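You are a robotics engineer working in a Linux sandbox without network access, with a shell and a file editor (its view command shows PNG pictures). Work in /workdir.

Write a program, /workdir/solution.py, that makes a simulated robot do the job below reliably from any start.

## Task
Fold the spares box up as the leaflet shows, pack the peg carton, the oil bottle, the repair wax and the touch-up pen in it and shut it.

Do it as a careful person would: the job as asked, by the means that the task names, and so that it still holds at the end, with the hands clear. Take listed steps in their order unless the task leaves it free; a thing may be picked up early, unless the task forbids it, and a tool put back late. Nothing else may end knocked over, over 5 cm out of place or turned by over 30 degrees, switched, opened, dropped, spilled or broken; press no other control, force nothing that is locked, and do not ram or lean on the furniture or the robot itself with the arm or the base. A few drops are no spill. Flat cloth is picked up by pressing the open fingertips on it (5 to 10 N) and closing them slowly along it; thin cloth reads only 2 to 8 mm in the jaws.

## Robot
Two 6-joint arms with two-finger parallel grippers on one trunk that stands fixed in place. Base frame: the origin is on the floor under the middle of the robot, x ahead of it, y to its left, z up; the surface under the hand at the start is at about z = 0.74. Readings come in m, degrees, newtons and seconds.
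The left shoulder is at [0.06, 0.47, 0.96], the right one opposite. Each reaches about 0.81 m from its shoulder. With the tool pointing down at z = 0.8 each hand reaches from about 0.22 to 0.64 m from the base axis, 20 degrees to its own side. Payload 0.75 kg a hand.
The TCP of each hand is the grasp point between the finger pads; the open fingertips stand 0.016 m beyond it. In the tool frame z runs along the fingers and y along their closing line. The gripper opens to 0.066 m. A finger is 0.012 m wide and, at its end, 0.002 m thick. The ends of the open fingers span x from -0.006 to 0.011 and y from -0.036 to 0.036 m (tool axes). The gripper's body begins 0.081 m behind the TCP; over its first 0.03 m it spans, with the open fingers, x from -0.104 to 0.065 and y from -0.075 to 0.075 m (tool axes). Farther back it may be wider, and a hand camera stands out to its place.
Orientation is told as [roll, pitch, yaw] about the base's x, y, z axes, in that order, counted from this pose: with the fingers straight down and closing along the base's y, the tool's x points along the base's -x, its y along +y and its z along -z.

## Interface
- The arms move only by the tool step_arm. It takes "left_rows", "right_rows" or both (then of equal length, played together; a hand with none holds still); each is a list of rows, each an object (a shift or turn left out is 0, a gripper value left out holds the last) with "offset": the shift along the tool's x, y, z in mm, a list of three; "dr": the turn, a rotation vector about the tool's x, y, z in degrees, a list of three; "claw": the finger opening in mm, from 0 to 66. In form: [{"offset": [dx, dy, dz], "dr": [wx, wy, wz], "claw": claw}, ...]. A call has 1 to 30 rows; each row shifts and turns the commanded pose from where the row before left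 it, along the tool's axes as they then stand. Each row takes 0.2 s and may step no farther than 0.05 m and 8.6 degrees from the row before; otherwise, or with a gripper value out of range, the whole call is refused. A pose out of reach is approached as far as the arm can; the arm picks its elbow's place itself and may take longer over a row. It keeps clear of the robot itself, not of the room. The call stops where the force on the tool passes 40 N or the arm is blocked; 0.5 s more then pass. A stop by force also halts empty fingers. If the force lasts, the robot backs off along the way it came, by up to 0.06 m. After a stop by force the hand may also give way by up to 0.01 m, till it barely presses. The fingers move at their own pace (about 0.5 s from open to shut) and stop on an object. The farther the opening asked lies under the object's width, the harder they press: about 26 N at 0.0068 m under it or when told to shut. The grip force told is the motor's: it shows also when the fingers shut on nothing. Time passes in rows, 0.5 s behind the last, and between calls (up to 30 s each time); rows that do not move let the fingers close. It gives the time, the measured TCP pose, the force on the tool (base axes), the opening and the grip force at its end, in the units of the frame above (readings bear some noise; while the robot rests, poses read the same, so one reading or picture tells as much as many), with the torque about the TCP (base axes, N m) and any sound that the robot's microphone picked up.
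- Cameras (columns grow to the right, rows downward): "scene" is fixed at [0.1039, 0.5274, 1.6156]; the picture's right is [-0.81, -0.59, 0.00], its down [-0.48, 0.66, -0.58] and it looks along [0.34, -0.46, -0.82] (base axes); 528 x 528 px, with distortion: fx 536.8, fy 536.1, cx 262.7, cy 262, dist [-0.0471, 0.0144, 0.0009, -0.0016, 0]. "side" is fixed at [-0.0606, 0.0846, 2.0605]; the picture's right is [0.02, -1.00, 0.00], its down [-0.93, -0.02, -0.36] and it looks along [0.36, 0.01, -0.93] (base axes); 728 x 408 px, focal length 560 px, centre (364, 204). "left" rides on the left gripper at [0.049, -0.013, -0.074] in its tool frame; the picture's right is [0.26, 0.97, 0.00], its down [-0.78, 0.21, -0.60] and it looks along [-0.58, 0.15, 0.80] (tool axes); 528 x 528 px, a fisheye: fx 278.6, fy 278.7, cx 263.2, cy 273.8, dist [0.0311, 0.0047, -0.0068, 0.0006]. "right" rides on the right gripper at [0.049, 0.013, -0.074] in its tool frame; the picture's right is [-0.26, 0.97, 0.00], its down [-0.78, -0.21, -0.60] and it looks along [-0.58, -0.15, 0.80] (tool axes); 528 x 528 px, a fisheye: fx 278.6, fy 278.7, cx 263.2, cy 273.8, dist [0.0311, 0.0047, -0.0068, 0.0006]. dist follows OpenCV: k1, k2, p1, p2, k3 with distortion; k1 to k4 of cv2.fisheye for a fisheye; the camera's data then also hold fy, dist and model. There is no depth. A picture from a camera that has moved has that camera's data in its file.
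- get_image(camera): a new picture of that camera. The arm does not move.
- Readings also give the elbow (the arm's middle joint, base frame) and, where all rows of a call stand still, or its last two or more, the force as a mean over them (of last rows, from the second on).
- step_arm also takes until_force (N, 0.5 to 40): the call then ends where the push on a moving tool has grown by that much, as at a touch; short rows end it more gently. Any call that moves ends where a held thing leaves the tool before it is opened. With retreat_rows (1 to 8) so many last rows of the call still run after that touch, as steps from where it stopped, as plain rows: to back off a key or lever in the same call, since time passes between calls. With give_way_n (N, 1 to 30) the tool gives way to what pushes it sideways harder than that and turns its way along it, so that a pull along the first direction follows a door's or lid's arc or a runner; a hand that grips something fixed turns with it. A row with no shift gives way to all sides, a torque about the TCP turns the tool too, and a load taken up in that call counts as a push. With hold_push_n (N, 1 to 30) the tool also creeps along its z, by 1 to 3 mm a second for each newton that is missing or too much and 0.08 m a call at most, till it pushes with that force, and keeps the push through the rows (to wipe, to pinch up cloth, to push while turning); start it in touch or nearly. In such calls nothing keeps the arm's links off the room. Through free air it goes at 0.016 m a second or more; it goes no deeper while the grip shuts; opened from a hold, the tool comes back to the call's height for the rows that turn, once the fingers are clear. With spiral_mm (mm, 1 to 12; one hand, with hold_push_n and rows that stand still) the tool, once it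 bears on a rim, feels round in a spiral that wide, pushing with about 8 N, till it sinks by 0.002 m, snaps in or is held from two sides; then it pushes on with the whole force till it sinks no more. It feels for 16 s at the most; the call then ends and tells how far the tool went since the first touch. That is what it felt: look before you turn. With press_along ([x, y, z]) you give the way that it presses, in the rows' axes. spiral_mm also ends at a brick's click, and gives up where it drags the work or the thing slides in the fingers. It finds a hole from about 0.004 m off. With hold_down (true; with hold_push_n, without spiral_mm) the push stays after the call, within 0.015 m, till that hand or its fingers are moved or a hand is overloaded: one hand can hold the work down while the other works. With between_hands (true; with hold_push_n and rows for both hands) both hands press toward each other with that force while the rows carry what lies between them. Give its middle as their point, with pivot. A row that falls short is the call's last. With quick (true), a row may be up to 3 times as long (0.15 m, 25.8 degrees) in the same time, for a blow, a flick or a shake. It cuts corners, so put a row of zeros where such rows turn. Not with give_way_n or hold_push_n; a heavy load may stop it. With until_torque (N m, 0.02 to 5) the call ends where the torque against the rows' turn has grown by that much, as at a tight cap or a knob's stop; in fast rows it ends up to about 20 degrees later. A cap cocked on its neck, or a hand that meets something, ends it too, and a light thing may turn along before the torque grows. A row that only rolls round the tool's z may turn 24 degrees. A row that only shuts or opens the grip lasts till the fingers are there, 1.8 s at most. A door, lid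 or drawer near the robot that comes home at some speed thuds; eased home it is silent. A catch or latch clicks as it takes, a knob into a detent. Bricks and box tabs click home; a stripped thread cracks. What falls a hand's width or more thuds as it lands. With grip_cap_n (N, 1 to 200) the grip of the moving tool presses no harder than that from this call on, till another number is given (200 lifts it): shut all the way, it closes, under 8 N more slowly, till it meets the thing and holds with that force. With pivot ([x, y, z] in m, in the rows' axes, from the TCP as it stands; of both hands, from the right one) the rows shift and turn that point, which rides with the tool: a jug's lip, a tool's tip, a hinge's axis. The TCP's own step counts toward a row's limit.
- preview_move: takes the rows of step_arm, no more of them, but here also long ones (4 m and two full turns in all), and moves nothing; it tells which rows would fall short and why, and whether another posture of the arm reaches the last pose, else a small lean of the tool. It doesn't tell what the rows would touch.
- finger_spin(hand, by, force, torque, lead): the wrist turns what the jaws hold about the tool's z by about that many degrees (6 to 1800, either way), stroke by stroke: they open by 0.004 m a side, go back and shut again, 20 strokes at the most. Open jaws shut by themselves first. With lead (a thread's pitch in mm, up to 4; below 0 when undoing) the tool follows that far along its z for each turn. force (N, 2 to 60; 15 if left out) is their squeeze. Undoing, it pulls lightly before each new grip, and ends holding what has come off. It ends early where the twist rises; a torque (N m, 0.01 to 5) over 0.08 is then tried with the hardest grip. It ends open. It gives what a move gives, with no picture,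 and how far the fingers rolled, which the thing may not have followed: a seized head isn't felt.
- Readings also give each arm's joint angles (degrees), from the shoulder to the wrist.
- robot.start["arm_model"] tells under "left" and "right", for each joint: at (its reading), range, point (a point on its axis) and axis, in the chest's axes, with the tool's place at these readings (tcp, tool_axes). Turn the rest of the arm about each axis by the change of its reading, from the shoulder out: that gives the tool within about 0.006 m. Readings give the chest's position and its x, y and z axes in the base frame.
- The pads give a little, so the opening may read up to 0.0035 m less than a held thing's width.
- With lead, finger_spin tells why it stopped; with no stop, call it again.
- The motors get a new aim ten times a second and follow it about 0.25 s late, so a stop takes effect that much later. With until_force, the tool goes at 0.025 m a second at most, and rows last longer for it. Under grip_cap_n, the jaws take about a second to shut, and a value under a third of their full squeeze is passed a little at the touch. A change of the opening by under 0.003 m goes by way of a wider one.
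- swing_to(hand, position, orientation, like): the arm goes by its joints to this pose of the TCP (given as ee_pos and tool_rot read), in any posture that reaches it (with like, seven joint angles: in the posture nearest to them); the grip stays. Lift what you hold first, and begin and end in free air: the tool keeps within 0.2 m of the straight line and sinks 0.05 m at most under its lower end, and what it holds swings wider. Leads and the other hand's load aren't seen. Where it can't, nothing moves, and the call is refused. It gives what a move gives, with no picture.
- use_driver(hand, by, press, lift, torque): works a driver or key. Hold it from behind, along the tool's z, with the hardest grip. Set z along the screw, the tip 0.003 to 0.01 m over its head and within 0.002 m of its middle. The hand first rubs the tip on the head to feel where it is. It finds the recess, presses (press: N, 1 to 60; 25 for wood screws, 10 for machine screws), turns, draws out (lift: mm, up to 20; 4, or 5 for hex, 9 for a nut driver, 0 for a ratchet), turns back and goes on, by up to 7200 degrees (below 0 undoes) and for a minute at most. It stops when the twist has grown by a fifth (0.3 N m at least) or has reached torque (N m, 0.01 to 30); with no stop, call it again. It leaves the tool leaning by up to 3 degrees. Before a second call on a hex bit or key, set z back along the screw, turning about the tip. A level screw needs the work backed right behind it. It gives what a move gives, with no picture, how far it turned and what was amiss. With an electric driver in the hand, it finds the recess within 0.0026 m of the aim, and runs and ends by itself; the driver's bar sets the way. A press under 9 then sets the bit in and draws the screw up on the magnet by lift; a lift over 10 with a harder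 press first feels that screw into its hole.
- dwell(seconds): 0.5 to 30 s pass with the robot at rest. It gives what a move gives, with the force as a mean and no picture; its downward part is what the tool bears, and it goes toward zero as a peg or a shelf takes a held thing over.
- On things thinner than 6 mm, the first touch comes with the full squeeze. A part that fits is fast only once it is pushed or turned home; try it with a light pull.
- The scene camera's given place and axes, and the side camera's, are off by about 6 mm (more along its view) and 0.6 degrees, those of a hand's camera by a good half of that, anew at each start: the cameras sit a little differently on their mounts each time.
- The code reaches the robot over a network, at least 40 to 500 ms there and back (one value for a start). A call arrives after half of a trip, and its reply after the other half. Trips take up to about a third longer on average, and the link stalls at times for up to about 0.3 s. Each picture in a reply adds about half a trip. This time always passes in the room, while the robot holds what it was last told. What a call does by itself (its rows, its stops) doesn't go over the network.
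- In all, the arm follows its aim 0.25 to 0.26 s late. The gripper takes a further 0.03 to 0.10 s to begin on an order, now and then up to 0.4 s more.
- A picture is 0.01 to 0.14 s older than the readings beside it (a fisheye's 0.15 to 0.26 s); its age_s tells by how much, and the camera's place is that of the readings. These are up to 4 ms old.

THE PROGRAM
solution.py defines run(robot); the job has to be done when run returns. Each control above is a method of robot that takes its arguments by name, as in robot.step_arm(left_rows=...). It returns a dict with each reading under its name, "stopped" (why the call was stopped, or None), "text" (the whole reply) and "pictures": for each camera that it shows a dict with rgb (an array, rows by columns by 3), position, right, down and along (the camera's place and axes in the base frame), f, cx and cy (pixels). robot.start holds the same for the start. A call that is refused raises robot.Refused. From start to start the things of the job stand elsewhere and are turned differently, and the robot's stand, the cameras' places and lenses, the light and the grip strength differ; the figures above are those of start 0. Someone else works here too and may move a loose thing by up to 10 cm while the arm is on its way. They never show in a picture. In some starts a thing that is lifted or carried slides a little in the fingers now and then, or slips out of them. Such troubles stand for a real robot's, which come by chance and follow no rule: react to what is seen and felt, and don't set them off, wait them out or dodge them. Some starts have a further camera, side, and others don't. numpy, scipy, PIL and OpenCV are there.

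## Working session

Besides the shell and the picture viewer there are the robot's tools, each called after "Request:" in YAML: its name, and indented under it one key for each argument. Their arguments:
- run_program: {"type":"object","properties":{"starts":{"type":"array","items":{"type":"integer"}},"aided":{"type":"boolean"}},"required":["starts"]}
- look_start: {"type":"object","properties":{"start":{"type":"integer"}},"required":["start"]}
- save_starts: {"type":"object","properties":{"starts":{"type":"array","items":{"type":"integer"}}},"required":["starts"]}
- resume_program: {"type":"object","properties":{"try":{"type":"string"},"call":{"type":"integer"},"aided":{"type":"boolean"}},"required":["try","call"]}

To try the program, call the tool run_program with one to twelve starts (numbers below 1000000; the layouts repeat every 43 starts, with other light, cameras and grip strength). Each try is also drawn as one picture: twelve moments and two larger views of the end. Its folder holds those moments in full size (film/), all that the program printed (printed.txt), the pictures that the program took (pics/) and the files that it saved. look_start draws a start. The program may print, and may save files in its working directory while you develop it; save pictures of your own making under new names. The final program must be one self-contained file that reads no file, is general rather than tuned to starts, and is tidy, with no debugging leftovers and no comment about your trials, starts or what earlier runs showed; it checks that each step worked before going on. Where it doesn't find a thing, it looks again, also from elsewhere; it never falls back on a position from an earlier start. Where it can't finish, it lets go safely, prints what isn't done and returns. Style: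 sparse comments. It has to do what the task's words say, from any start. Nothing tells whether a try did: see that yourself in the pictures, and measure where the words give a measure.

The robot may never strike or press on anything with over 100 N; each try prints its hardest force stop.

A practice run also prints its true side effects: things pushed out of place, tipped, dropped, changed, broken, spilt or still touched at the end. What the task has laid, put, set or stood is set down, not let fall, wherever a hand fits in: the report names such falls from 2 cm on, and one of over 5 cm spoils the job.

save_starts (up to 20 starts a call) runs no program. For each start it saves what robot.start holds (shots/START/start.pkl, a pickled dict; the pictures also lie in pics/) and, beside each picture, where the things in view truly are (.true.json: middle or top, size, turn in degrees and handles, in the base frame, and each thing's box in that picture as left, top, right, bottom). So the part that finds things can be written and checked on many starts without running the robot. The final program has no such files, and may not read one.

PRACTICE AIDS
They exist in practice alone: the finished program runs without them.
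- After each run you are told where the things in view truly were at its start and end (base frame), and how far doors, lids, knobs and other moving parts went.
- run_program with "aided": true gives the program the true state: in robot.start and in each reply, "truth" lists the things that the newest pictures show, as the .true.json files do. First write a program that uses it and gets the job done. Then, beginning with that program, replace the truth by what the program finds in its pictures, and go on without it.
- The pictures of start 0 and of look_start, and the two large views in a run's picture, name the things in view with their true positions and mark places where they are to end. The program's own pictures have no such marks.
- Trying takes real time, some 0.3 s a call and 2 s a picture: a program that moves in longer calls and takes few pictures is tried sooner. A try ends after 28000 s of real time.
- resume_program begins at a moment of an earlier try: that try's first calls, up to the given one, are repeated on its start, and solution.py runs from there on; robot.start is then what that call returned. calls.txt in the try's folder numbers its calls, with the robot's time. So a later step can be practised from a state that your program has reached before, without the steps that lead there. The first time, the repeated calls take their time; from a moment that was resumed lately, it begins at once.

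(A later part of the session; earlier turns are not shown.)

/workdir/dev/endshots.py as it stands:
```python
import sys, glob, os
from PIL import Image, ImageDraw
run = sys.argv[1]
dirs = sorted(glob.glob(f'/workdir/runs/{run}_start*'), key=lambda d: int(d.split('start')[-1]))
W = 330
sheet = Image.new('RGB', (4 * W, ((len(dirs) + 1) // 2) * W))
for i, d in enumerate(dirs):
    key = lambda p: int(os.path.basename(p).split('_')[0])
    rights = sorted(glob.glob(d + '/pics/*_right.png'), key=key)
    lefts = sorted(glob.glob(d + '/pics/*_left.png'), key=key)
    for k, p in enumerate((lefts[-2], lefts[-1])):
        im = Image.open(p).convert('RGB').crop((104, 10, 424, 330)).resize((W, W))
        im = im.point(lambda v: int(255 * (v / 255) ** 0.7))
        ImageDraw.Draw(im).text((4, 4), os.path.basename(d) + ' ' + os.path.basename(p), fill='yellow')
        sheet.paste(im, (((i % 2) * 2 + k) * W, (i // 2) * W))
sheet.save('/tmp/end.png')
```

Request:
run_program:
  starts: [115,116,117,118,119,120,121,122]

```text
start 115: the program ran to its end; ended at 1663 s after 779 calls; force stops 0; side effects: none; picture: runs/079_start115/film.png
truly, at the start (base frame, m): spares box middle [0.442, -0.015, 0.741], turned 167.0 degrees; peg carton middle [0.556, 0.194, 0.753], turned -92.0 degrees; spares box inside top [0.442, -0.017, 0.743], turned 167.0 degrees; oil bottle middle [0.459, 0.283, 0.753], turned -77.0 degrees; repair wax middle [0.551, 0.334, 0.751], turned 81.0 degrees; touch-up pen middle [0.341, 0.222, 0.748], turned -5.0 degrees; screw-in leg middle [0.35, 0.375, 0.789], turned -90.0 degrees; screw-in leg middle [0.26, 0.375, 0.789], turned -90.0 degrees; screw-in leg middle [0.35, 0.462, 0.789], turned -90.0 degrees; screw-in leg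 middle [0.26, 0.462, 0.789], turned -90.0 degrees; spares box right back ear middle [0.308, -0.087, 0.741], turned to 0.0 degrees (shut 90.0, open 0.0); spares box right side middle [0.329, 0.01, 0.741], turned to 0.0 degrees (shut 90.0, open 0.0); spares box back wall middle [0.42, -0.113, 0.741], turned to -0.0 degrees (shut 90.0, open 0.0); orange locking pin middle [0.44, 0.415, 0.759], turned -90.0 degrees; spares box right lid wing middle [0.296, -0.186, 0.741], turned to 0.0 degrees (shut 90.0, open 0.0); orange locking pin middle [0.44, 0.465, 0.759], turned -90.0 degrees
truly, at the end (base frame, m): spares box middle [0.389, -0.085, 0.741], turned -163.0 degrees; peg carton middle [0.391, -0.065, 0.756], turned -72.0 degrees; spares box inside top [0.389, -0.086, 0.743], turned -163.0 degrees; oil bottle middle [0.342, -0.101, 0.756], turned -70.0 degrees; repair wax middle [0.407, -0.127, 0.754], turned 88.0 degrees; touch-up pen middle [0.44, -0.067, 0.751], turned 107.0 degrees; spares box wall top middle [0.367, -0.014, 0.79], turned to 83.9 degrees (shut 90.0, open 0.0); spares box back wall middle [0.412, -0.159, 0.766], turned to 87.6 degrees (shut 90.0, open 0.0); spares box lid flap middle [0.369, -0.022, 0.771], turned to 87.8 degrees (shut 90.0, open 0.0); spares box front wall middle [0.366, -0.011, 0.766], turned to 89.4 degrees (shut 90.0, open 0.0); spares box inner wall middle [0.368, -0.018, 0.767], turned to 95.2 degrees (shut 90.0, open 0.0); spares box right back ear middle [0.349, -0.173, 0.766], turned to 92.0 degrees (shut 90.0, open 0.0); spares box left back ear middle [0.471, -0.134, 0.765], turned to 92.7 degrees (shut 90.0, open 0.0); spares box lid middle [0.391, -0.091, 0.79], turned to 91.8 degrees (shut 90.0, open 0.0); spares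 box right lid wing middle [0.308, -0.114, 0.772], turned to 95.4 degrees (shut 90.0, open 0.0); spares box left lid wing middle [0.47, -0.063, 0.772], turned to 98.1 degrees (shut 90.0, open 0.0)
truly, parts that move: spares box right back ear turns from 90 (shut) to 0 (open) degrees: 0 at the start, -14 to 172 on the way, 92 at the end; spares box right side turns from 90 (shut) to 0 (open) degrees: 0 at the start, 0 to 141.2 on the way, 89.7 at the end; spares box back wall turns from 90 (shut) to 0 (open) degrees: -0 at the start, -1.3 to 90.9 on the way, 87.6 at the end; spares box right lid wing turns from 90 (shut) to 0 (open) degrees: 0 at the start, 0 to 164.2 on the way, 95.4 at the end; spares box lid flap turns from 90 (shut) to 0 (open) degrees: 0 at the start, -9.4 to 139.4 on the way, 87.8 at the end; spares box lid turns from 90 (shut) to 0 (open) degrees: 0 at the start, -3.1 to 94.2 on the way, 91.8 at the end; spares box left lid wing turns from 90 (shut) to 0 (open) degrees: 0 at the start, 0 to 167.3 on the way, 98.1 at the end; spares box left back ear turns from 90 (shut) to 0 (open) degrees: 0 at the start, -12.9 to 171.6 on the way, 92.7 at the end
fold_ear: the hands have no room side by side
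The box is folded, packed and shut.

start 116: the program ran to its end; ended at 1528 s after 734 calls; force stops 0; side effects: none; picture: runs/079_start116/film.png
truly, at the start (base frame, m): spares box middle [0.36, -0.202, 0.741], turned 173.0 degrees; peg carton middle [0.366, 0.051, 0.753], turned 177.0 degrees; spares box inside top [0.36, -0.203, 0.743], turned 173.0 degrees; oil bottle middle [0.436, 0.13, 0.753], turned 43.0 degrees; repair wax middle [0.233, 0.066, 0.751], turned -93.0 degrees; touch-up pen middle [0.511, 0.033, 0.748], turned -33.0 degrees; spares box front wall middle [0.372, -0.102, 0.741], turned to -0.0 degrees (shut 90.0, open 0.0); spares box wall top middle [0.375, -0.074, 0.741], turned to -0.0 degrees (shut 90.0, open 0.0); spares box right front ear middle [0.258, -0.086, 0.741], turned to -0.0 degrees (shut 90.0, open 0.0); spares box right side middle [0.245, -0.188, 0.741], turned to 0.0 degrees (shut 90.0, open 0.0); spares box inner wall middle [0.379, -0.048, 0.741], turned to 0.0 degrees (shut 90.0, open 0.0); screw-in leg middle [0.26, 0.225, 0.789], turned -90.0 degrees; spares box left front ear middle [0.487, -0.114, 0.741], turned to -0.0 degrees (shut 90.0, open 0.0); screw-in leg middle [0.35, 0.225, 0.789], turned -90.0 degrees; spares box left side middle [0.475, -0.215, 0.741], turned to 0.0 degrees (shut 90.0, open 0.0); spares box back wall middle [0.348, -0.302, 0.741], turned to -0.0 degrees (shut 90.0, open 0.0)
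truly, at the end (base frame, m): spares box middle [0.391, -0.079, 0.741], turned -162.0 degrees; peg carton middle [0.394, -0.059, 0.756], turned -72.0 degrees; spares box inside top [0.392, -0.081, 0.743], turned -162.0 degrees; oil bottle middle [0.343, -0.094, 0.756], turned -70.0 degrees; repair wax middle [0.412, -0.123, 0.754], turned 69.0 degrees; touch-up pen middle [0.442, -0.062, 0.751], turned -71.0 degrees; spares box wall top middle [0.369, -0.009, 0.79], turned to 83.8 degrees (shut 90.0, open 0.0); spares box front wall middle [0.368, -0.006, 0.766], turned to 89.4 degrees (shut 90.0, open 0.0); spares box back wall middle [0.415, -0.153, 0.766], turned to 87.9 degrees (shut 90.0, open 0.0); spares box inner wall middle [0.37, -0.013, 0.767], turned to 95.2 degrees (shut 90.0, open 0.0); screw-in leg middle [0.35, 0.225, 0.789], turned -90.0 degrees; spares box lid flap middle [0.371, -0.017, 0.764], turned to 85.1 degrees (shut 90.0, open 0.0); spares box right back ear middle [0.352, -0.167, 0.766], turned to 92.4 degrees (shut 90.0, open 0.0); spares box left back ear middle [0.475, -0.128, 0.766], turned to 92.2 degrees (shut 90.0, open 0.0); screw-in leg middle [0.26, 0.225, 0.789], turned -90.0 degrees; spares box lid middle [0.393, -0.085, 0.786], turned to 94.7 degrees (shut 90.0, open 0.0)
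truly, parts that move: spares box front wall turns from 90 (shut) to 0 (open) degrees: -0 at the start, -0.1 to 90.5 on the way, 89.4 at the end; spares box wall top turns from 90 (shut) to 0 (open) degrees: -0 at the start, -0.2 to 96.4 on the way, 83.8 at the end; spares box right front ear turns from 90 (shut) to 0 (open) degrees: -0 at the start, -22.1 to 154.7 on the way, 89.6 at the end; spares box right side turns from 90 (shut) to 0 (open) degrees: 0 at the start, 0 to 144 on the way, 89.8 at the end; spares box inner wall turns from 90 (shut) to 0 (open) degrees: 0 at the start, 0 to 106.9 on the way, 95.2 at the end; spares box left front ear turns from 90 (shut) to 0 (open) degrees: -0 at the start, -11.2 to 135.2 on the way, 89.6 at the end; spares box left side turns from 90 (shut) to 0 (open) degrees: 0 at the start, 0 to 139.9 on the way, 89.8 at the end; spares box back wall turns from 90 (shut) to 0 (open) degrees: -0 at the start, -1.3 to 91.3 on the way, 87.9 at the end
ease_side: the hands have no room side by side
The box is folded, packed and shut.

start 117: the program ran to its end; ended at 1614 s after 716 calls; force stops 0; side effects: none; picture: runs/079_start117/film.png
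truly, at the start (base frame, m): spares box middle [0.388, -0.047, 0.741], turned 156.0 degrees; peg carton middle [0.555, 0.136, 0.753], turned 68.0 degrees; spares box inside top [0.387, -0.049, 0.743], turned 156.0 degrees; oil bottle middle [0.487, 0.151, 0.753], turned -87.0 degrees; repair wax middle [0.326, 0.171, 0.751], turned 81.0 degrees; touch-up pen middle [0.451, 0.241, 0.748], turned 157.0 degrees; spares box back wall middle [0.347, -0.139, 0.741], turned to -0.0 degrees (shut 90.0, open 0.0); spares box right back ear middle [0.242, -0.092, 0.741], turned to 0.0 degrees (shut 90.0, open 0.0); spares box right side middle [0.282, 0.0, 0.741], turned to 0.0 degrees (shut 90.0, open 0.0); spares box lid middle [0.308, -0.227, 0.741], turned to 0.0 degrees (shut 90.0, open 0.0); spares box left back ear middle [0.453, -0.185, 0.741], turned to 0.0 degrees (shut 90.0, open 0.0); spares box left side middle [0.494, -0.094, 0.741], turned to 0.0 degrees (shut 90.0, open 0.0); screw-in leg middle [0.35, 0.275, 0.789], turned -90.0 degrees; screw-in leg middle [0.26, 0.275, 0.789], turned -90.0 degrees; spares box front wall middle [0.429, 0.045, 0.741], turned to -0.0 degrees (shut 90.0, open 0.0); spares box right lid wing middle [0.211, -0.187, 0.741], turned to 0.0 degrees (shut 90.0, open 0.0)
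truly, at the end (base frame, m): spares box middle [0.391, -0.081, 0.741], turned -166.0 degrees; peg carton middle [0.396, -0.061, 0.756], turned 104.0 degrees; spares box inside top [0.391, -0.083, 0.743], turned -166.0 degrees; oil bottle middle [0.343, -0.091, 0.756], turned -73.0 degrees; repair wax middle [0.406, -0.121, 0.754], turned -106.0 degrees; touch-up pen middle [0.443, -0.066, 0.751], turned -74.0 degrees; spares box wall top middle [0.373, -0.01, 0.79], turned to 82.7 degrees (shut 90.0, open 0.0); spares box back wall middle [0.409, -0.157, 0.766], turned to 87.8 degrees (shut 90.0, open 0.0); spares box front wall middle [0.372, -0.007, 0.766], turned to 89.4 degrees (shut 90.0, open 0.0); spares box inner wall middle [0.374, -0.014, 0.767], turned to 96.4 degrees (shut 90.0, open 0.0); spares box lid flap middle [0.375, -0.018, 0.764], turned to 85.2 degrees (shut 90.0, open 0.0); spares box right back ear middle [0.345, -0.167, 0.766], turned to 92.4 degrees (shut 90.0, open 0.0); spares box left back ear middle [0.471, -0.136, 0.766], turned to 91.7 degrees (shut 90.0, open 0.0); spares box lid middle [0.392, -0.088, 0.786], turned to 94.6 degrees (shut 90.0, open 0.0); screw-in leg middle [0.35, 0.275, 0.789], turned -90.0 degrees; spares box right lid wing middle [0.309, -0.106, 0.768], turned to 94.9 degrees (shut 90.0, open 0.0)
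truly, parts that move: spares box back wall turns from 90 (shut) to 0 (open) degrees: -0 at the start, -1.3 to 91.3 on the way, 87.8 at the end; spares box right back ear turns from 90 (shut) to 0 (open) degrees: 0 at the start, -14.4 to 172 on the way, 92.4 at the end; spares box right side turns from 90 (shut) to 0 (open) degrees: 0 at the start, 0 to 141.3 on the way, 89.8 at the end; spares box lid turns from 90 (shut) to 0 (open) degrees: 0 at the start, -7.5 to 94.7 on the way, 94.6 at the end; spares box left back ear turns from 90 (shut) to 0 (open) degrees: 0 at the start, -18.6 to 168.7 on the way, 91.7 at the end; spares box left side turns from 90 (shut) to 0 (open) degrees: 0 at the start, 0 to 142.9 on the way, 89.8 at the end; spares box front wall turns from 90 (shut) to 0 (open) degrees: -0 at the start, -0.1 to 90.5 on the way, 89.4 at the end; spares box right lid wing turns from 90 (shut) to 0 (open) degrees: 0 at the start, 0 to 163.4 on the way, 94.9 at the end
fold_ear: the hands have no room side by side
The box is folded, packed and shut.

start 118: the program ran to its end; ended at 1534 s after 799 calls; force stops 0; side effects: none; picture: runs/079_start118/film.png
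truly, at the start (base frame, m): spares box middle [0.387, -0.205, 0.741], turned 172.0 degrees; peg carton middle [0.367, 0.047, 0.753], turned -13.0 degrees; spares box inside top [0.387, -0.207, 0.743], turned 172.0 degrees; oil bottle middle [0.508, 0.028, 0.753], turned -104.0 degrees; repair wax middle [0.248, -0.025, 0.751], turned 142.0 degrees; touch-up pen middle [0.454, 0.14, 0.748], turned -174.0 degrees; screw-in leg middle [0.35, 0.175, 0.789], turned -90.0 degrees; screw-in leg middle [0.26, 0.175, 0.789], turned -90.0 degrees; spares box inner wall middle [0.408, -0.052, 0.741], turned to 0.0 degrees (shut 90.0, open 0.0); screw-in leg middle [0.35, 0.262, 0.789], turned -90.0 degrees; spares box wall top middle [0.405, -0.078, 0.741], turned to -0.0 degrees (shut 90.0, open 0.0); spares box right front ear middle [0.287, -0.088, 0.741], turned to -0.0 degrees (shut 90.0, open 0.0); orange locking pin middle [0.44, 0.215, 0.759], turned -90.0 degrees; spares box right side middle [0.272, -0.19, 0.741], turned to 0.0 degrees (shut 90.0, open 0.0); spares box back wall middle [0.373, -0.305, 0.741], turned to -0.0 degrees (shut 90.0, open 0.0); spares box front wall middle [0.401, -0.106, 0.741], turned to -0.0 degrees (shut 90.0, open 0.0)
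truly, at the end (base frame, m): spares box middle [0.39, -0.083, 0.741], turned -164.0 degrees; peg carton middle [0.391, -0.066, 0.756], turned 105.0 degrees; spares box inside top [0.39, -0.085, 0.743], turned -164.0 degrees; oil bottle middle [0.339, -0.098, 0.756], turned -69.0 degrees; repair wax middle [0.405, -0.125, 0.754], turned 90.0 degrees; touch-up pen middle [0.442, -0.067, 0.751], turned -72.0 degrees; screw-in leg middle [0.35, 0.175, 0.789], turned -90.0 degrees; spares box wall top middle [0.369, -0.012, 0.79], turned to 85.7 degrees (shut 90.0, open 0.0); screw-in leg middle [0.26, 0.175, 0.789], turned -90.0 degrees; spares box front wall middle [0.368, -0.009, 0.766], turned to 89.4 degrees (shut 90.0, open 0.0); spares box back wall middle [0.411, -0.158, 0.766], turned to 87.5 degrees (shut 90.0, open 0.0); spares box inner wall middle [0.37, -0.016, 0.766], turned to 93.4 degrees (shut 90.0, open 0.0); spares box lid flap middle [0.372, -0.02, 0.766], turned to 85.7 degrees (shut 90.0, open 0.0); spares box right back ear middle [0.348, -0.171, 0.766], turned to 90.2 degrees (shut 90.0, open 0.0); spares box left back ear middle [0.471, -0.135, 0.765], turned to 90.8 degrees (shut 90.0, open 0.0); spares box lid middle [0.392, -0.09, 0.788], turned to 94.0 degrees (shut 90.0, open 0.0)
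truly, parts that move: spares box inner wall turns from 90 (shut) to 0 (open) degrees: 0 at the start, 0 to 105.9 on the way, 93.4 at the end; spares box wall top turns from 90 (shut) to 0 (open) degrees: -0 at the start, -0.1 to 97.6 on the way, 85.7 at the end; spares box right front ear turns from 90 (shut) to 0 (open) degrees: -0 at the start, -18.4 to 154.5 on the way, 89.6 at the end; spares box right side turns from 90 (shut) to 0 (open) degrees: 0 at the start, 0 to 142.6 on the way, 89.6 at the end; spares box back wall turns from 90 (shut) to 0 (open) degrees: -0 at the start, -1.2 to 91.3 on the way, 87.5 at the end; spares box front wall turns from 90 (shut) to 0 (open) degrees: -0 at the start, -0 to 90.5 on the way, 89.4 at the end; spares box right back ear turns from 90 (shut) to 0 (open) degrees: 0 at the start, -18.3 to 172 on the way, 90.2 at the end; spares box left side turns from 90 (shut) to 0 (open) degrees: 0 at the start, 0 to 141.5 on the way, 90.7 at the end
fold_ear: the hands have no room side by side
raise_front: the hands have no room side by side
crease_rim: the left hand has no free way
The box is folded, packed and shut.

start 119: the program ran to its end; ended at 1372 s after 736 calls; force stops 0; side effects: none; picture: runs/079_start119/film.png
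truly, at the start (base frame, m): spares box middle [0.443, -0.133, 0.741], turned 179.0 degrees; peg carton middle [0.391, 0.115, 0.753], turned -93.0 degrees; spares box inside top [0.443, -0.135, 0.743], turned 179.0 degrees; oil bottle middle [0.557, 0.191, 0.753], turned -120.0 degrees; repair wax middle [0.294, 0.092, 0.751], turned 84.0 degrees; touch-up pen middle [0.536, 0.085, 0.748], turned -44.0 degrees; screw-in leg middle [0.4, 0.225, 0.789], turned -90.0 degrees; screw-in leg middle [0.31, 0.225, 0.789], turned -90.0 degrees; screw-in leg middle [0.4, 0.312, 0.789], turned -90.0 degrees; screw-in leg middle [0.31, 0.312, 0.789], turned -90.0 degrees; spares box right side middle [0.327, -0.131, 0.741], turned to 0.0 degrees (shut 90.0, open 0.0); spares box right back ear middle [0.325, -0.231, 0.741], turned to 0.0 degrees (shut 90.0, open 0.0); orange locking pin middle [0.49, 0.265, 0.759], turned -90.0 degrees; spares box right front ear middle [0.329, -0.028, 0.741], turned to -0.0 degrees (shut 90.0, open 0.0); orange locking pin middle [0.49, 0.315, 0.759], turned -90.0 degrees; spares box back wall middle [0.441, -0.234, 0.741], turned to -0.0 degrees (shut 90.0, open 0.0)
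truly, at the end (base frame, m): spares box middle [0.357, -0.032, 0.741], turned -161.0 degrees; peg carton middle [0.36, -0.015, 0.756], turned -70.0 degrees; oil bottle middle [0.311, -0.046, 0.756], turned -71.0 degrees; repair wax middle [0.374, -0.074, 0.754], turned -86.0 degrees; touch-up pen middle [0.411, -0.016, 0.751], turned -70.0 degrees; screw-in leg middle [0.31, 0.225, 0.789], turned -90.0 degrees; spares box wall top middle [0.333, 0.037, 0.79], turned to 81.8 degrees (shut 90.0, open 0.0); spares box front wall middle [0.331, 0.04, 0.766], turned to 89.5 degrees (shut 90.0, open 0.0); spares box back wall middle [0.382, -0.105, 0.766], turned to 88.0 degrees (shut 90.0, open 0.0); spares box inner wall middle [0.334, 0.034, 0.767], turned to 97.3 degrees (shut 90.0, open 0.0); screw-in leg middle [0.4, 0.225, 0.789], turned -90.0 degrees; spares box lid flap middle [0.335, 0.029, 0.765], turned to 85.8 degrees (shut 90.0, open 0.0); spares box right back ear middle [0.319, -0.121, 0.766], turned to 93.4 degrees (shut 90.0, open 0.0); spares box left back ear middle [0.441, -0.078, 0.765], turned to 94.3 degrees (shut 90.0, open 0.0); spares box lid middle [0.359, -0.039, 0.787], turned to 94.0 degrees (shut 90.0, open 0.0); screw-in leg middle [0.31, 0.312, 0.789], turned -90.0 degrees
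truly, parts that move: spares box right side turns from 90 (shut) to 0 (open) degrees: 0 at the start, 0 to 141.5 on the way, 89.8 at the end; spares box right back ear turns from 90 (shut) to 0 (open) degrees: 0 at the start, -14.8 to 172 on the way, 93.4 at the end; spares box right front ear turns from 90 (shut) to 0 (open) degrees: -0 at the start, -14.8 to 150.9 on the way, 89.6 at the end; spares box back wall turns from 90 (shut) to 0 (open) degrees: -0 at the start, -1.2 to 91.2 on the way, 88 at the end; spares box right lid wing turns from 90 (shut) to 0 (open) degrees: 0 at the start, 0 to 158.9 on the way, 92.1 at the end; spares box lid turns from 90 (shut) to 0 (open) degrees: 0 at the start, -4.4 to 94.3 on the way, 94 at the end; spares box front wall turns from 90 (shut) to 0 (open) degrees: -0 at the start, -0.1 to 90.6 on the way, 89.5 at the end; spares box wall top turns from 90 (shut) to 0 (open) degrees: -0 at the start, -0 to 96.5 on the way, 81.8 at the end
fold_ear: the hands have no room side by side
pack: the left hand has no way to carry the repair wax
The box is folded, packed and shut.

start 120: the program ran to its end; ended at 1327 s after 713 calls; force stops 1, the hardest at 40 N; side effects: none; picture: runs/079_start120/film.png
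truly, at the start (base frame, m): spares box middle [0.353, -0.097, 0.741], turned -150.0 degrees; peg carton middle [0.36, 0.217, 0.753], turned -125.0 degrees; spares box inside top [0.354, -0.099, 0.743], turned -150.0 degrees; oil bottle middle [0.476, 0.181, 0.753], turned 79.0 degrees; repair wax middle [0.241, 0.186, 0.751], turned -178.0 degrees; touch-up pen middle [0.335, 0.132, 0.748], turned -153.0 degrees; screw-in leg middle [0.35, 0.325, 0.789], turned -90.0 degrees; screw-in leg middle [0.26, 0.325, 0.789], turned -90.0 degrees; spares box front wall middle [0.302, -0.01, 0.741], turned to -0.0 degrees (shut 90.0, open 0.0); spares box wall top middle [0.289, 0.014, 0.741], turned to -0.0 degrees (shut 90.0, open 0.0); spares box left side middle [0.453, -0.039, 0.741], turned to 0.0 degrees (shut 90.0, open 0.0); spares box inner wall middle [0.275, 0.037, 0.741], turned to 0.0 degrees (shut 90.0, open 0.0); spares box right side middle [0.253, -0.155, 0.741], turned to 0.0 degrees (shut 90.0, open 0.0); spares box left front ear middle [0.402, 0.049, 0.741], turned to -0.0 degrees (shut 90.0, open 0.0); spares box back wall middle [0.403, -0.184, 0.741], turned to -0.0 degrees (shut 90.0, open 0.0); spares box right front ear middle [0.202, -0.066, 0.741], turned to -0.0 degrees (shut 90.0, open 0.0)
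truly, at the end (base frame, m): spares box middle [0.392, -0.088, 0.741], turned -164.0 degrees; peg carton middle [0.392, -0.062, 0.756], turned -73.0 degrees; spares box inside top [0.392, -0.09, 0.743], turned -164.0 degrees; oil bottle middle [0.343, -0.104, 0.756], turned -69.0 degrees; repair wax middle [0.407, -0.13, 0.754], turned -30.0 degrees; touch-up pen middle [0.442, -0.073, 0.751], turned -73.0 degrees; spares box wall top middle [0.371, -0.017, 0.79], turned to 83.0 degrees (shut 90.0, open 0.0); spares box back wall middle [0.414, -0.162, 0.766], turned to 88.1 degrees (shut 90.0, open 0.0); spares box front wall middle [0.37, -0.014, 0.766], turned to 89.4 degrees (shut 90.0, open 0.0); spares box inner wall middle [0.372, -0.021, 0.767], turned to 96.0 degrees (shut 90.0, open 0.0); spares box lid flap middle [0.374, -0.025, 0.764], turned to 85.7 degrees (shut 90.0, open 0.0); spares box right back ear middle [0.35, -0.174, 0.766], turned to 94.6 degrees (shut 90.0, open 0.0); spares box left back ear middle [0.474, -0.138, 0.765], turned to 94.6 degrees (shut 90.0, open 0.0); spares box lid middle [0.394, -0.094, 0.787], turned to 94.1 degrees (shut 90.0, open 0.0); spares box right lid wing middle [0.311, -0.116, 0.768], turned to 93.8 degrees (shut 90.0, open 0.0); spares box right side middle [0.304, -0.114, 0.766], turned to 89.8 degrees (shut 90.0, open 0.0)
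truly, parts that move: spares box front wall turns from 90 (shut) to 0 (open) degrees: -0 at the start, -0.1 to 90.6 on the way, 89.4 at the end; spares box wall top turns from 90 (shut) to 0 (open) degrees: -0 at the start, -0.3 to 97.1 on the way, 83 at the end; spares box left side turns from 90 (shut) to 0 (open) degrees: 0 at the start, 0 to 142.1 on the way, 90 at the end; spares box inner wall turns from 90 (shut) to 0 (open) degrees: 0 at the start, 0 to 108.2 on the way, 96 at the end; spares box right side turns from 90 (shut) to 0 (open) degrees: 0 at the start, 0 to 143.9 on the way, 89.8 at the end; spares box left front ear turns from 90 (shut) to 0 (open) degrees: -0 at the start, -16.6 to 136 on the way, 89.6 at the end; spares box back wall turns from 90 (shut) to 0 (open) degrees: -0 at the start, -1.2 to 91.2 on the way, 88.1 at the end; spares box right front ear turns from 90 (shut) to 0 (open) degrees: -0 at the start, -21.9 to 152.5 on the way, 89.6 at the end
pinch_ear: stopped in row 10 (left hand): the force on the tool passed its limit at 40 N (the readings are from after the stop); the commanded pose is now the measured one
The box is folded, packed and shut.

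start 121: the program ran to its end; ended at 1389 s after 750 calls; force stops 0; side effects: none; picture: runs/079_start121/film.png
truly, at the start (base frame, m): spares box middle [0.431, -0.151, 0.741], turned 156.0 degrees; peg carton middle [0.437, 0.153, 0.753], turned 101.0 degrees; spares box inside top [0.43, -0.153, 0.743], turned 156.0 degrees; oil bottle middle [0.541, 0.217, 0.753], turned 171.0 degrees; repair wax middle [0.32, 0.068, 0.751], turned 32.0 degrees; touch-up pen middle [0.55, 0.109, 0.748], turned -41.0 degrees; screw-in leg middle [0.31, 0.275, 0.789], turned -90.0 degrees; screw-in leg middle [0.4, 0.275, 0.789], turned -90.0 degrees; screw-in leg middle [0.31, 0.362, 0.789], turned -90.0 degrees; screw-in leg middle [0.4, 0.362, 0.789], turned -90.0 degrees; spares box right front ear middle [0.367, -0.011, 0.741], turned to -0.0 degrees (shut 90.0, open 0.0); spares box right side middle [0.325, -0.104, 0.741], turned to 0.0 degrees (shut 90.0, open 0.0); spares box right back ear middle [0.285, -0.196, 0.741], turned to 0.0 degrees (shut 90.0, open 0.0); orange locking pin middle [0.49, 0.315, 0.759], turned -90.0 degrees; spares box inner wall middle [0.494, -0.009, 0.741], turned to 0.0 degrees (shut 90.0, open 0.0); spares box wall top middle [0.483, -0.034, 0.741], turned to -0.0 degrees (shut 90.0, open 0.0)
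truly, at the end (base frame, m): spares box middle [0.361, -0.035, 0.741], turned -161.0 degrees; peg carton middle [0.365, -0.013, 0.756], turned -70.0 degrees; spares box inside top [0.361, -0.037, 0.743], turned -161.0 degrees; oil bottle middle [0.316, -0.049, 0.756], turned -69.0 degrees; repair wax middle [0.381, -0.08, 0.754], turned -159.0 degrees; touch-up pen middle [0.415, -0.019, 0.751], turned -70.0 degrees; spares box wall top middle [0.336, 0.034, 0.79], turned to 82.6 degrees (shut 90.0, open 0.0); spares box front wall middle [0.335, 0.037, 0.766], turned to 89.4 degrees (shut 90.0, open 0.0); spares box back wall middle [0.387, -0.108, 0.766], turned to 87.7 degrees (shut 90.0, open 0.0); spares box inner wall middle [0.338, 0.031, 0.767], turned to 96.5 degrees (shut 90.0, open 0.0); spares box lid flap middle [0.339, 0.027, 0.768], turned to 86.7 degrees (shut 90.0, open 0.0); spares box right back ear middle [0.324, -0.125, 0.766], turned to 92.3 degrees (shut 90.0, open 0.0); screw-in leg middle [0.31, 0.275, 0.789], turned -90.0 degrees; spares box left back ear middle [0.446, -0.082, 0.765], turned to 92.1 degrees (shut 90.0, open 0.0); spares box lid middle [0.363, -0.041, 0.789], turned to 93.0 degrees (shut 90.0, open 0.0); screw-in leg middle [0.4, 0.275, 0.789], turned -90.0 degrees
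truly, parts that move: spares box right front ear turns from 90 (shut) to 0 (open) degrees: -0 at the start, -21.2 to 154.8 on the way, 89.6 at the end; spares box right side turns from 90 (shut) to 0 (open) degrees: 0 at the start, 0 to 143.6 on the way, 89.7 at the end; spares box right back ear turns from 90 (shut) to 0 (open) degrees: 0 at the start, -21.2 to 172 on the way, 92.3 at the end; spares box inner wall turns from 90 (shut) to 0 (open) degrees: 0 at the start, 0 to 108.2 on the way, 96.5 at the end; spares box wall top turns from 90 (shut) to 0 (open) degrees: -0 at the start, -0.2 to 97 on the way, 82.6 at the end; spares box back wall turns from 90 (shut) to 0 (open) degrees: -0 at the start, -1.2 to 90.8 on the way, 87.7 at the end; spares box lid turns from 90 (shut) to 0 (open) degrees: 0 at the start, -4.2 to 93.9 on the way, 93 at the end; spares box right lid wing turns from 90 (shut) to 0 (open) degrees: 0 at the start, 0 to 162.4 on the way, 93.3 at the end
pack: the left hand has no way to carry the repair wax
The box is folded, packed and shut.

start 122: the program ran to its end; ended at 1450 s after 685 calls; force stops 0; side effects: none; picture: runs/079_start122/film.png
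truly, at the start (base frame, m): spares box middle [0.374, -0.134, 0.741], turned 151.0 degrees; peg carton middle [0.264, 0.098, 0.753], turned -64.0 degrees; spares box inside top [0.373, -0.136, 0.743], turned 151.0 degrees; oil bottle middle [0.455, 0.151, 0.753], turned 8.0 degrees; repair wax middle [0.26, 0.194, 0.751], turned 30.0 degrees; touch-up pen middle [0.541, 0.235, 0.748], turned -112.0 degrees; screw-in leg middle [0.35, 0.275, 0.789], turned -90.0 degrees; screw-in leg middle [0.26, 0.275, 0.789], turned -90.0 degrees; screw-in leg middle [0.35, 0.362, 0.789], turned -90.0 degrees; orange locking pin middle [0.44, 0.315, 0.759], turned -90.0 degrees; screw-in leg middle [0.26, 0.362, 0.789], turned -90.0 degrees; orange locking pin middle [0.49, 0.315, 0.759], turned -90.0 degrees; orange locking pin middle [0.44, 0.365, 0.759], turned -90.0 degrees; spares box right side middle [0.273, -0.078, 0.741], turned to 0.0 degrees (shut 90.0, open 0.0); orange locking pin middle [0.49, 0.365, 0.759], turned -90.0 degrees; spares box right front ear middle [0.323, 0.012, 0.741], turned to -0.0 degrees (shut 90.0, open 0.0)
truly, at the end (base frame, m): spares box middle [0.392, -0.084, 0.741], turned -164.0 degrees; peg carton middle [0.395, -0.064, 0.756], turned 105.0 degrees; spares box inside top [0.392, -0.086, 0.743], turned -164.0 degrees; oil bottle middle [0.345, -0.099, 0.756], turned -72.0 degrees; repair wax middle [0.41, -0.13, 0.754], turned -161.0 degrees; touch-up pen middle [0.443, -0.07, 0.751], turned -77.0 degrees; spares box wall top middle [0.372, -0.014, 0.79], turned to 84.8 degrees (shut 90.0, open 0.0); spares box back wall middle [0.413, -0.159, 0.766], turned to 87.5 degrees (shut 90.0, open 0.0); spares box front wall middle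 [0.371, -0.011, 0.766], turned to 89.4 degrees (shut 90.0, open 0.0); spares box inner wall middle [0.373, -0.017, 0.766], turned to 94.3 degrees (shut 90.0, open 0.0); spares box lid flap middle [0.374, -0.022, 0.766], turned to 85.6 degrees (shut 90.0, open 0.0); spares box right back ear middle [0.35, -0.172, 0.766], turned to 90.3 degrees (shut 90.0, open 0.0); spares box left back ear middle [0.474, -0.138, 0.765], turned to 89.5 degrees (shut 90.0, open 0.0); spares box lid middle [0.394, -0.091, 0.787], turned to 94.1 degrees (shut 90.0, open 0.0); spares box right lid wing middle [0.31, -0.112, 0.769], turned to 93.3 degrees (shut 90.0, open 0.0); screw-in leg middle [0.35, 0.275, 0.789], turned -90.0 degrees
truly, parts that move: spares box right side turns from 90 (shut) to 0 (open) degrees: 0 at the start, 0 to 141.5 on the way, 89.7 at the end; spares box right front ear turns from 90 (shut) to 0 (open) degrees: -0 at the start, -14.6 to 153.4 on the way, 89.6 at the end; spares box back wall turns from 90 (shut) to 0 (open) degrees: -0 at the start, -1.2 to 91 on the way, 87.5 at the end; spares box lid turns from 90 (shut) to 0 (open) degrees: 0 at the start, -3 to 95.1 on the way, 94.1 at the end; spares box left back ear turns from 90 (shut) to 0 (open) degrees: 0 at the start, -14.9 to 172 on the way, 89.5 at the end; spares box left lid wing turns from 90 (shut) to 0 (open) degrees: 0 at the start, 0 to 159.6 on the way, 93.1 at the end; spares box right back ear turns from 90 (shut) to 0 (open) degrees: 0 at the start, -14.6 to 172 on the way, 90.3 at the end; spares box front wall turns from 90 (shut) to 0 (open) degrees: -0 at the start, -0 to 90.5 on the way, 89.4 at the end
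crease_rim: stopped in row 26 (left hand): the held thing left the tool; the commanded pose is now the measured one
The box is folded, packed and shut.
```

```bash
cd /workdir && python3 dev/endshots.py 079 && ls -la /tmp/end.png
```

```text
-rw-r--r-- 1 agent agent 2048587 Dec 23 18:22 /tmp/end.png
```

View /tmp/end.png

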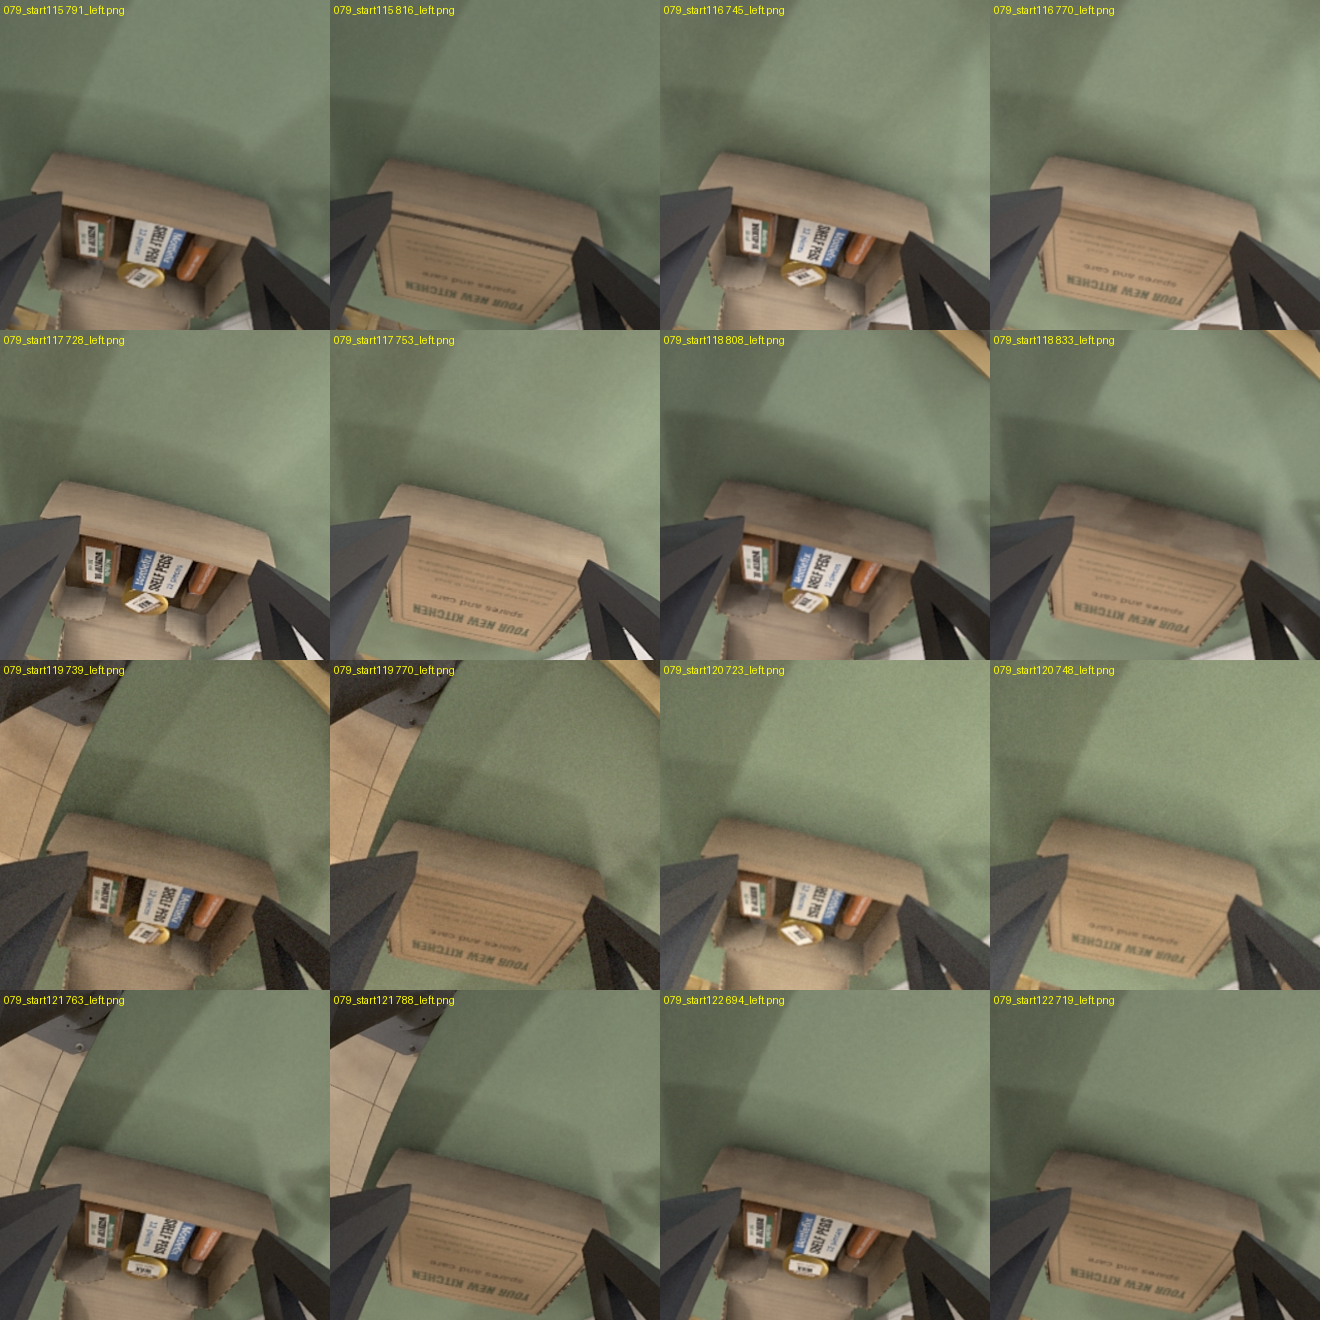

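```bash
cd /workdir && cmp solution.py dev/final_078.py && echo same && ls runs/079_start115/film | tail -5 && for d in runs/078_start* runs/079_start*; do echo "== $d"; cat $d/printed.txt | cut -c1-200; done; grep -n "open(\|pickle\|np.load\|imread\|imwrite\|truth" solution.py | head
```

```text
same
07_1087s.png
08_1245s.png
09_1372s.png
10_1540s.png
11_1663s.png
== runs/078_start107
fold_ear: the hands have no room side by side
The box is folded, packed and shut.
== runs/078_start108
The box is folded, packed and shut.
== runs/078_start109
fold_ear: the hands have no room side by side
The box is folded, packed and shut.
== runs/078_start110
fold_ear: the hands have no room side by side
roll_front: stopped in row 2 (right hand): the force on the tool passed its limit at 40 N (the readings are from after the stop); the commanded pose is now the measured one
The box is folded, packed and shut.
== runs/078_start111
bend: stopped in row 10 (left hand): the force on the tool passed its limit at 40 N (the readings are from after the stop); the commanded pose is now the measured one
The box is folded, packed and shut.
== runs/078_start112
raise_front: the hands have no room side by side
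crease_rim: the hands have no room side by side
The box is folded, packed and shut.
== runs/078_start113
set_aside: stopped in row 8 (left hand): the force on the tool passed its limit at 40 N (the readings are from after the stop); the commanded pose is now the measured one
raise_front: the hands have no room side by side
pack: the left hand has no way to carry the peg carton
pack: the left hand has no way to carry the peg carton
The box is folded, packed and shut.
== runs/078_start114
raise_front: the hands have no room side by side
The box is folded, packed and shut.
== runs/079_start115
fold_ear: the hands have no room side by side
The box is folded, packed and shut.
== runs/079_start116
ease_side: the hands have no room side by side
The box is folded, packed and shut.
== runs/079_start117
fold_ear: the hands have no room side by side
The box is folded, packed and shut.
== runs/079_start118
fold_ear: the hands have no room side by side
raise_front: the hands have no room side by side
crease_rim: the left hand has no free way
The box is folded, packed and shut.
== runs/079_start119
fold_ear: the hands have no room side by side
pack: the left hand has no way to carry the repair wax
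The box is folded, packed and shut.
== runs/079_start120
pinch_ear: stopped in row 10 (left hand): the force on the tool passed its limit at 40 N (the readings are from after the stop); the commanded pose is now the measured one
The box is folded, packed and shut.
== runs/079_start121
pack: the left hand has no way to carry the repair wax
The box is folded, packed and shut.
== runs/079_start122
crease_rim: stopped in row 26 (left hand): the held thing left the tool; the commanded pose is now the measured one
The box is folded, packed and shut.
```

View /workdir/runs/079_start115/film.png

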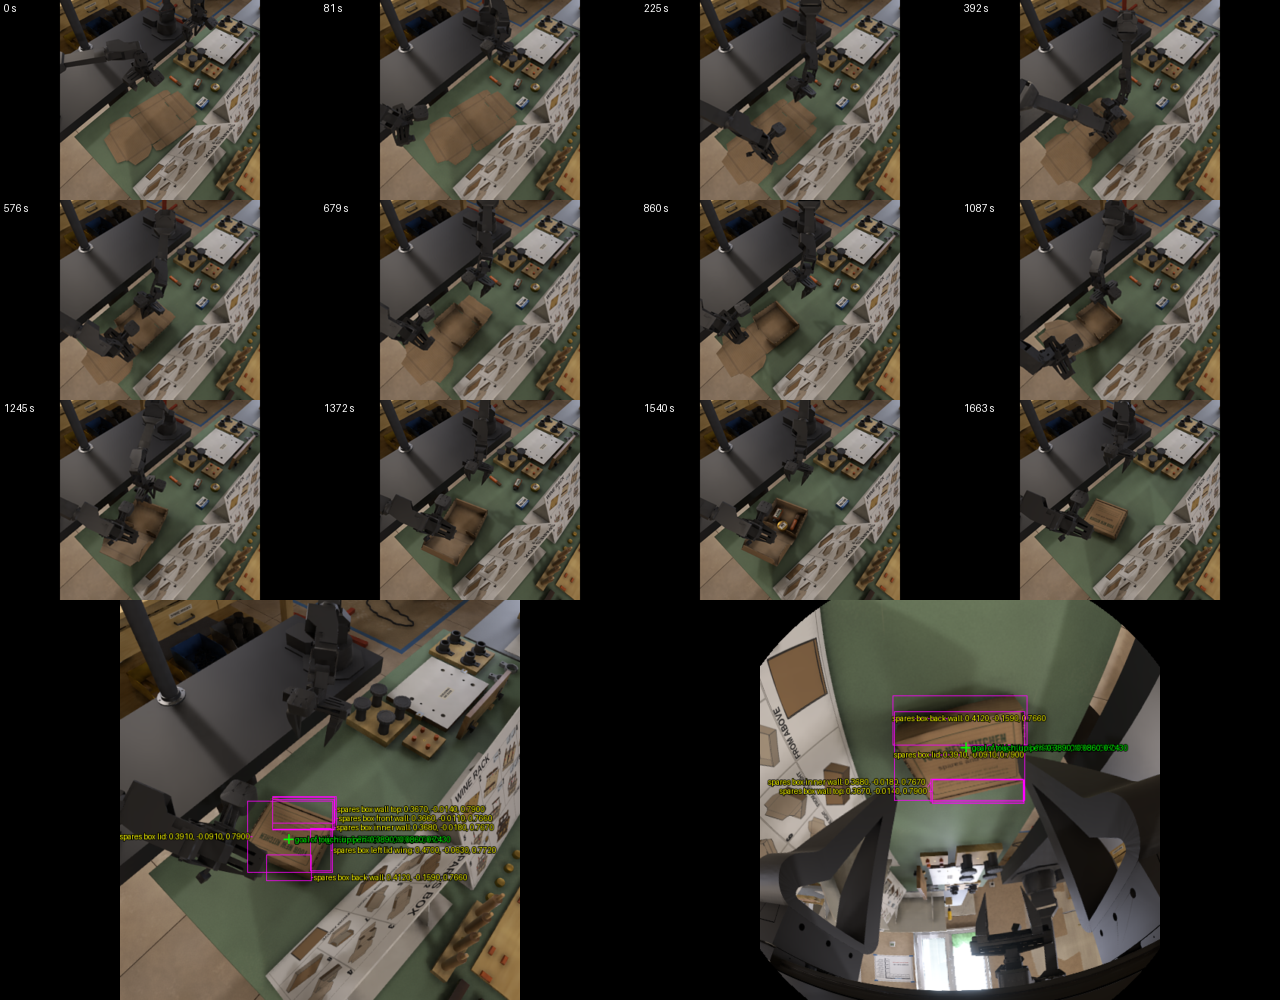

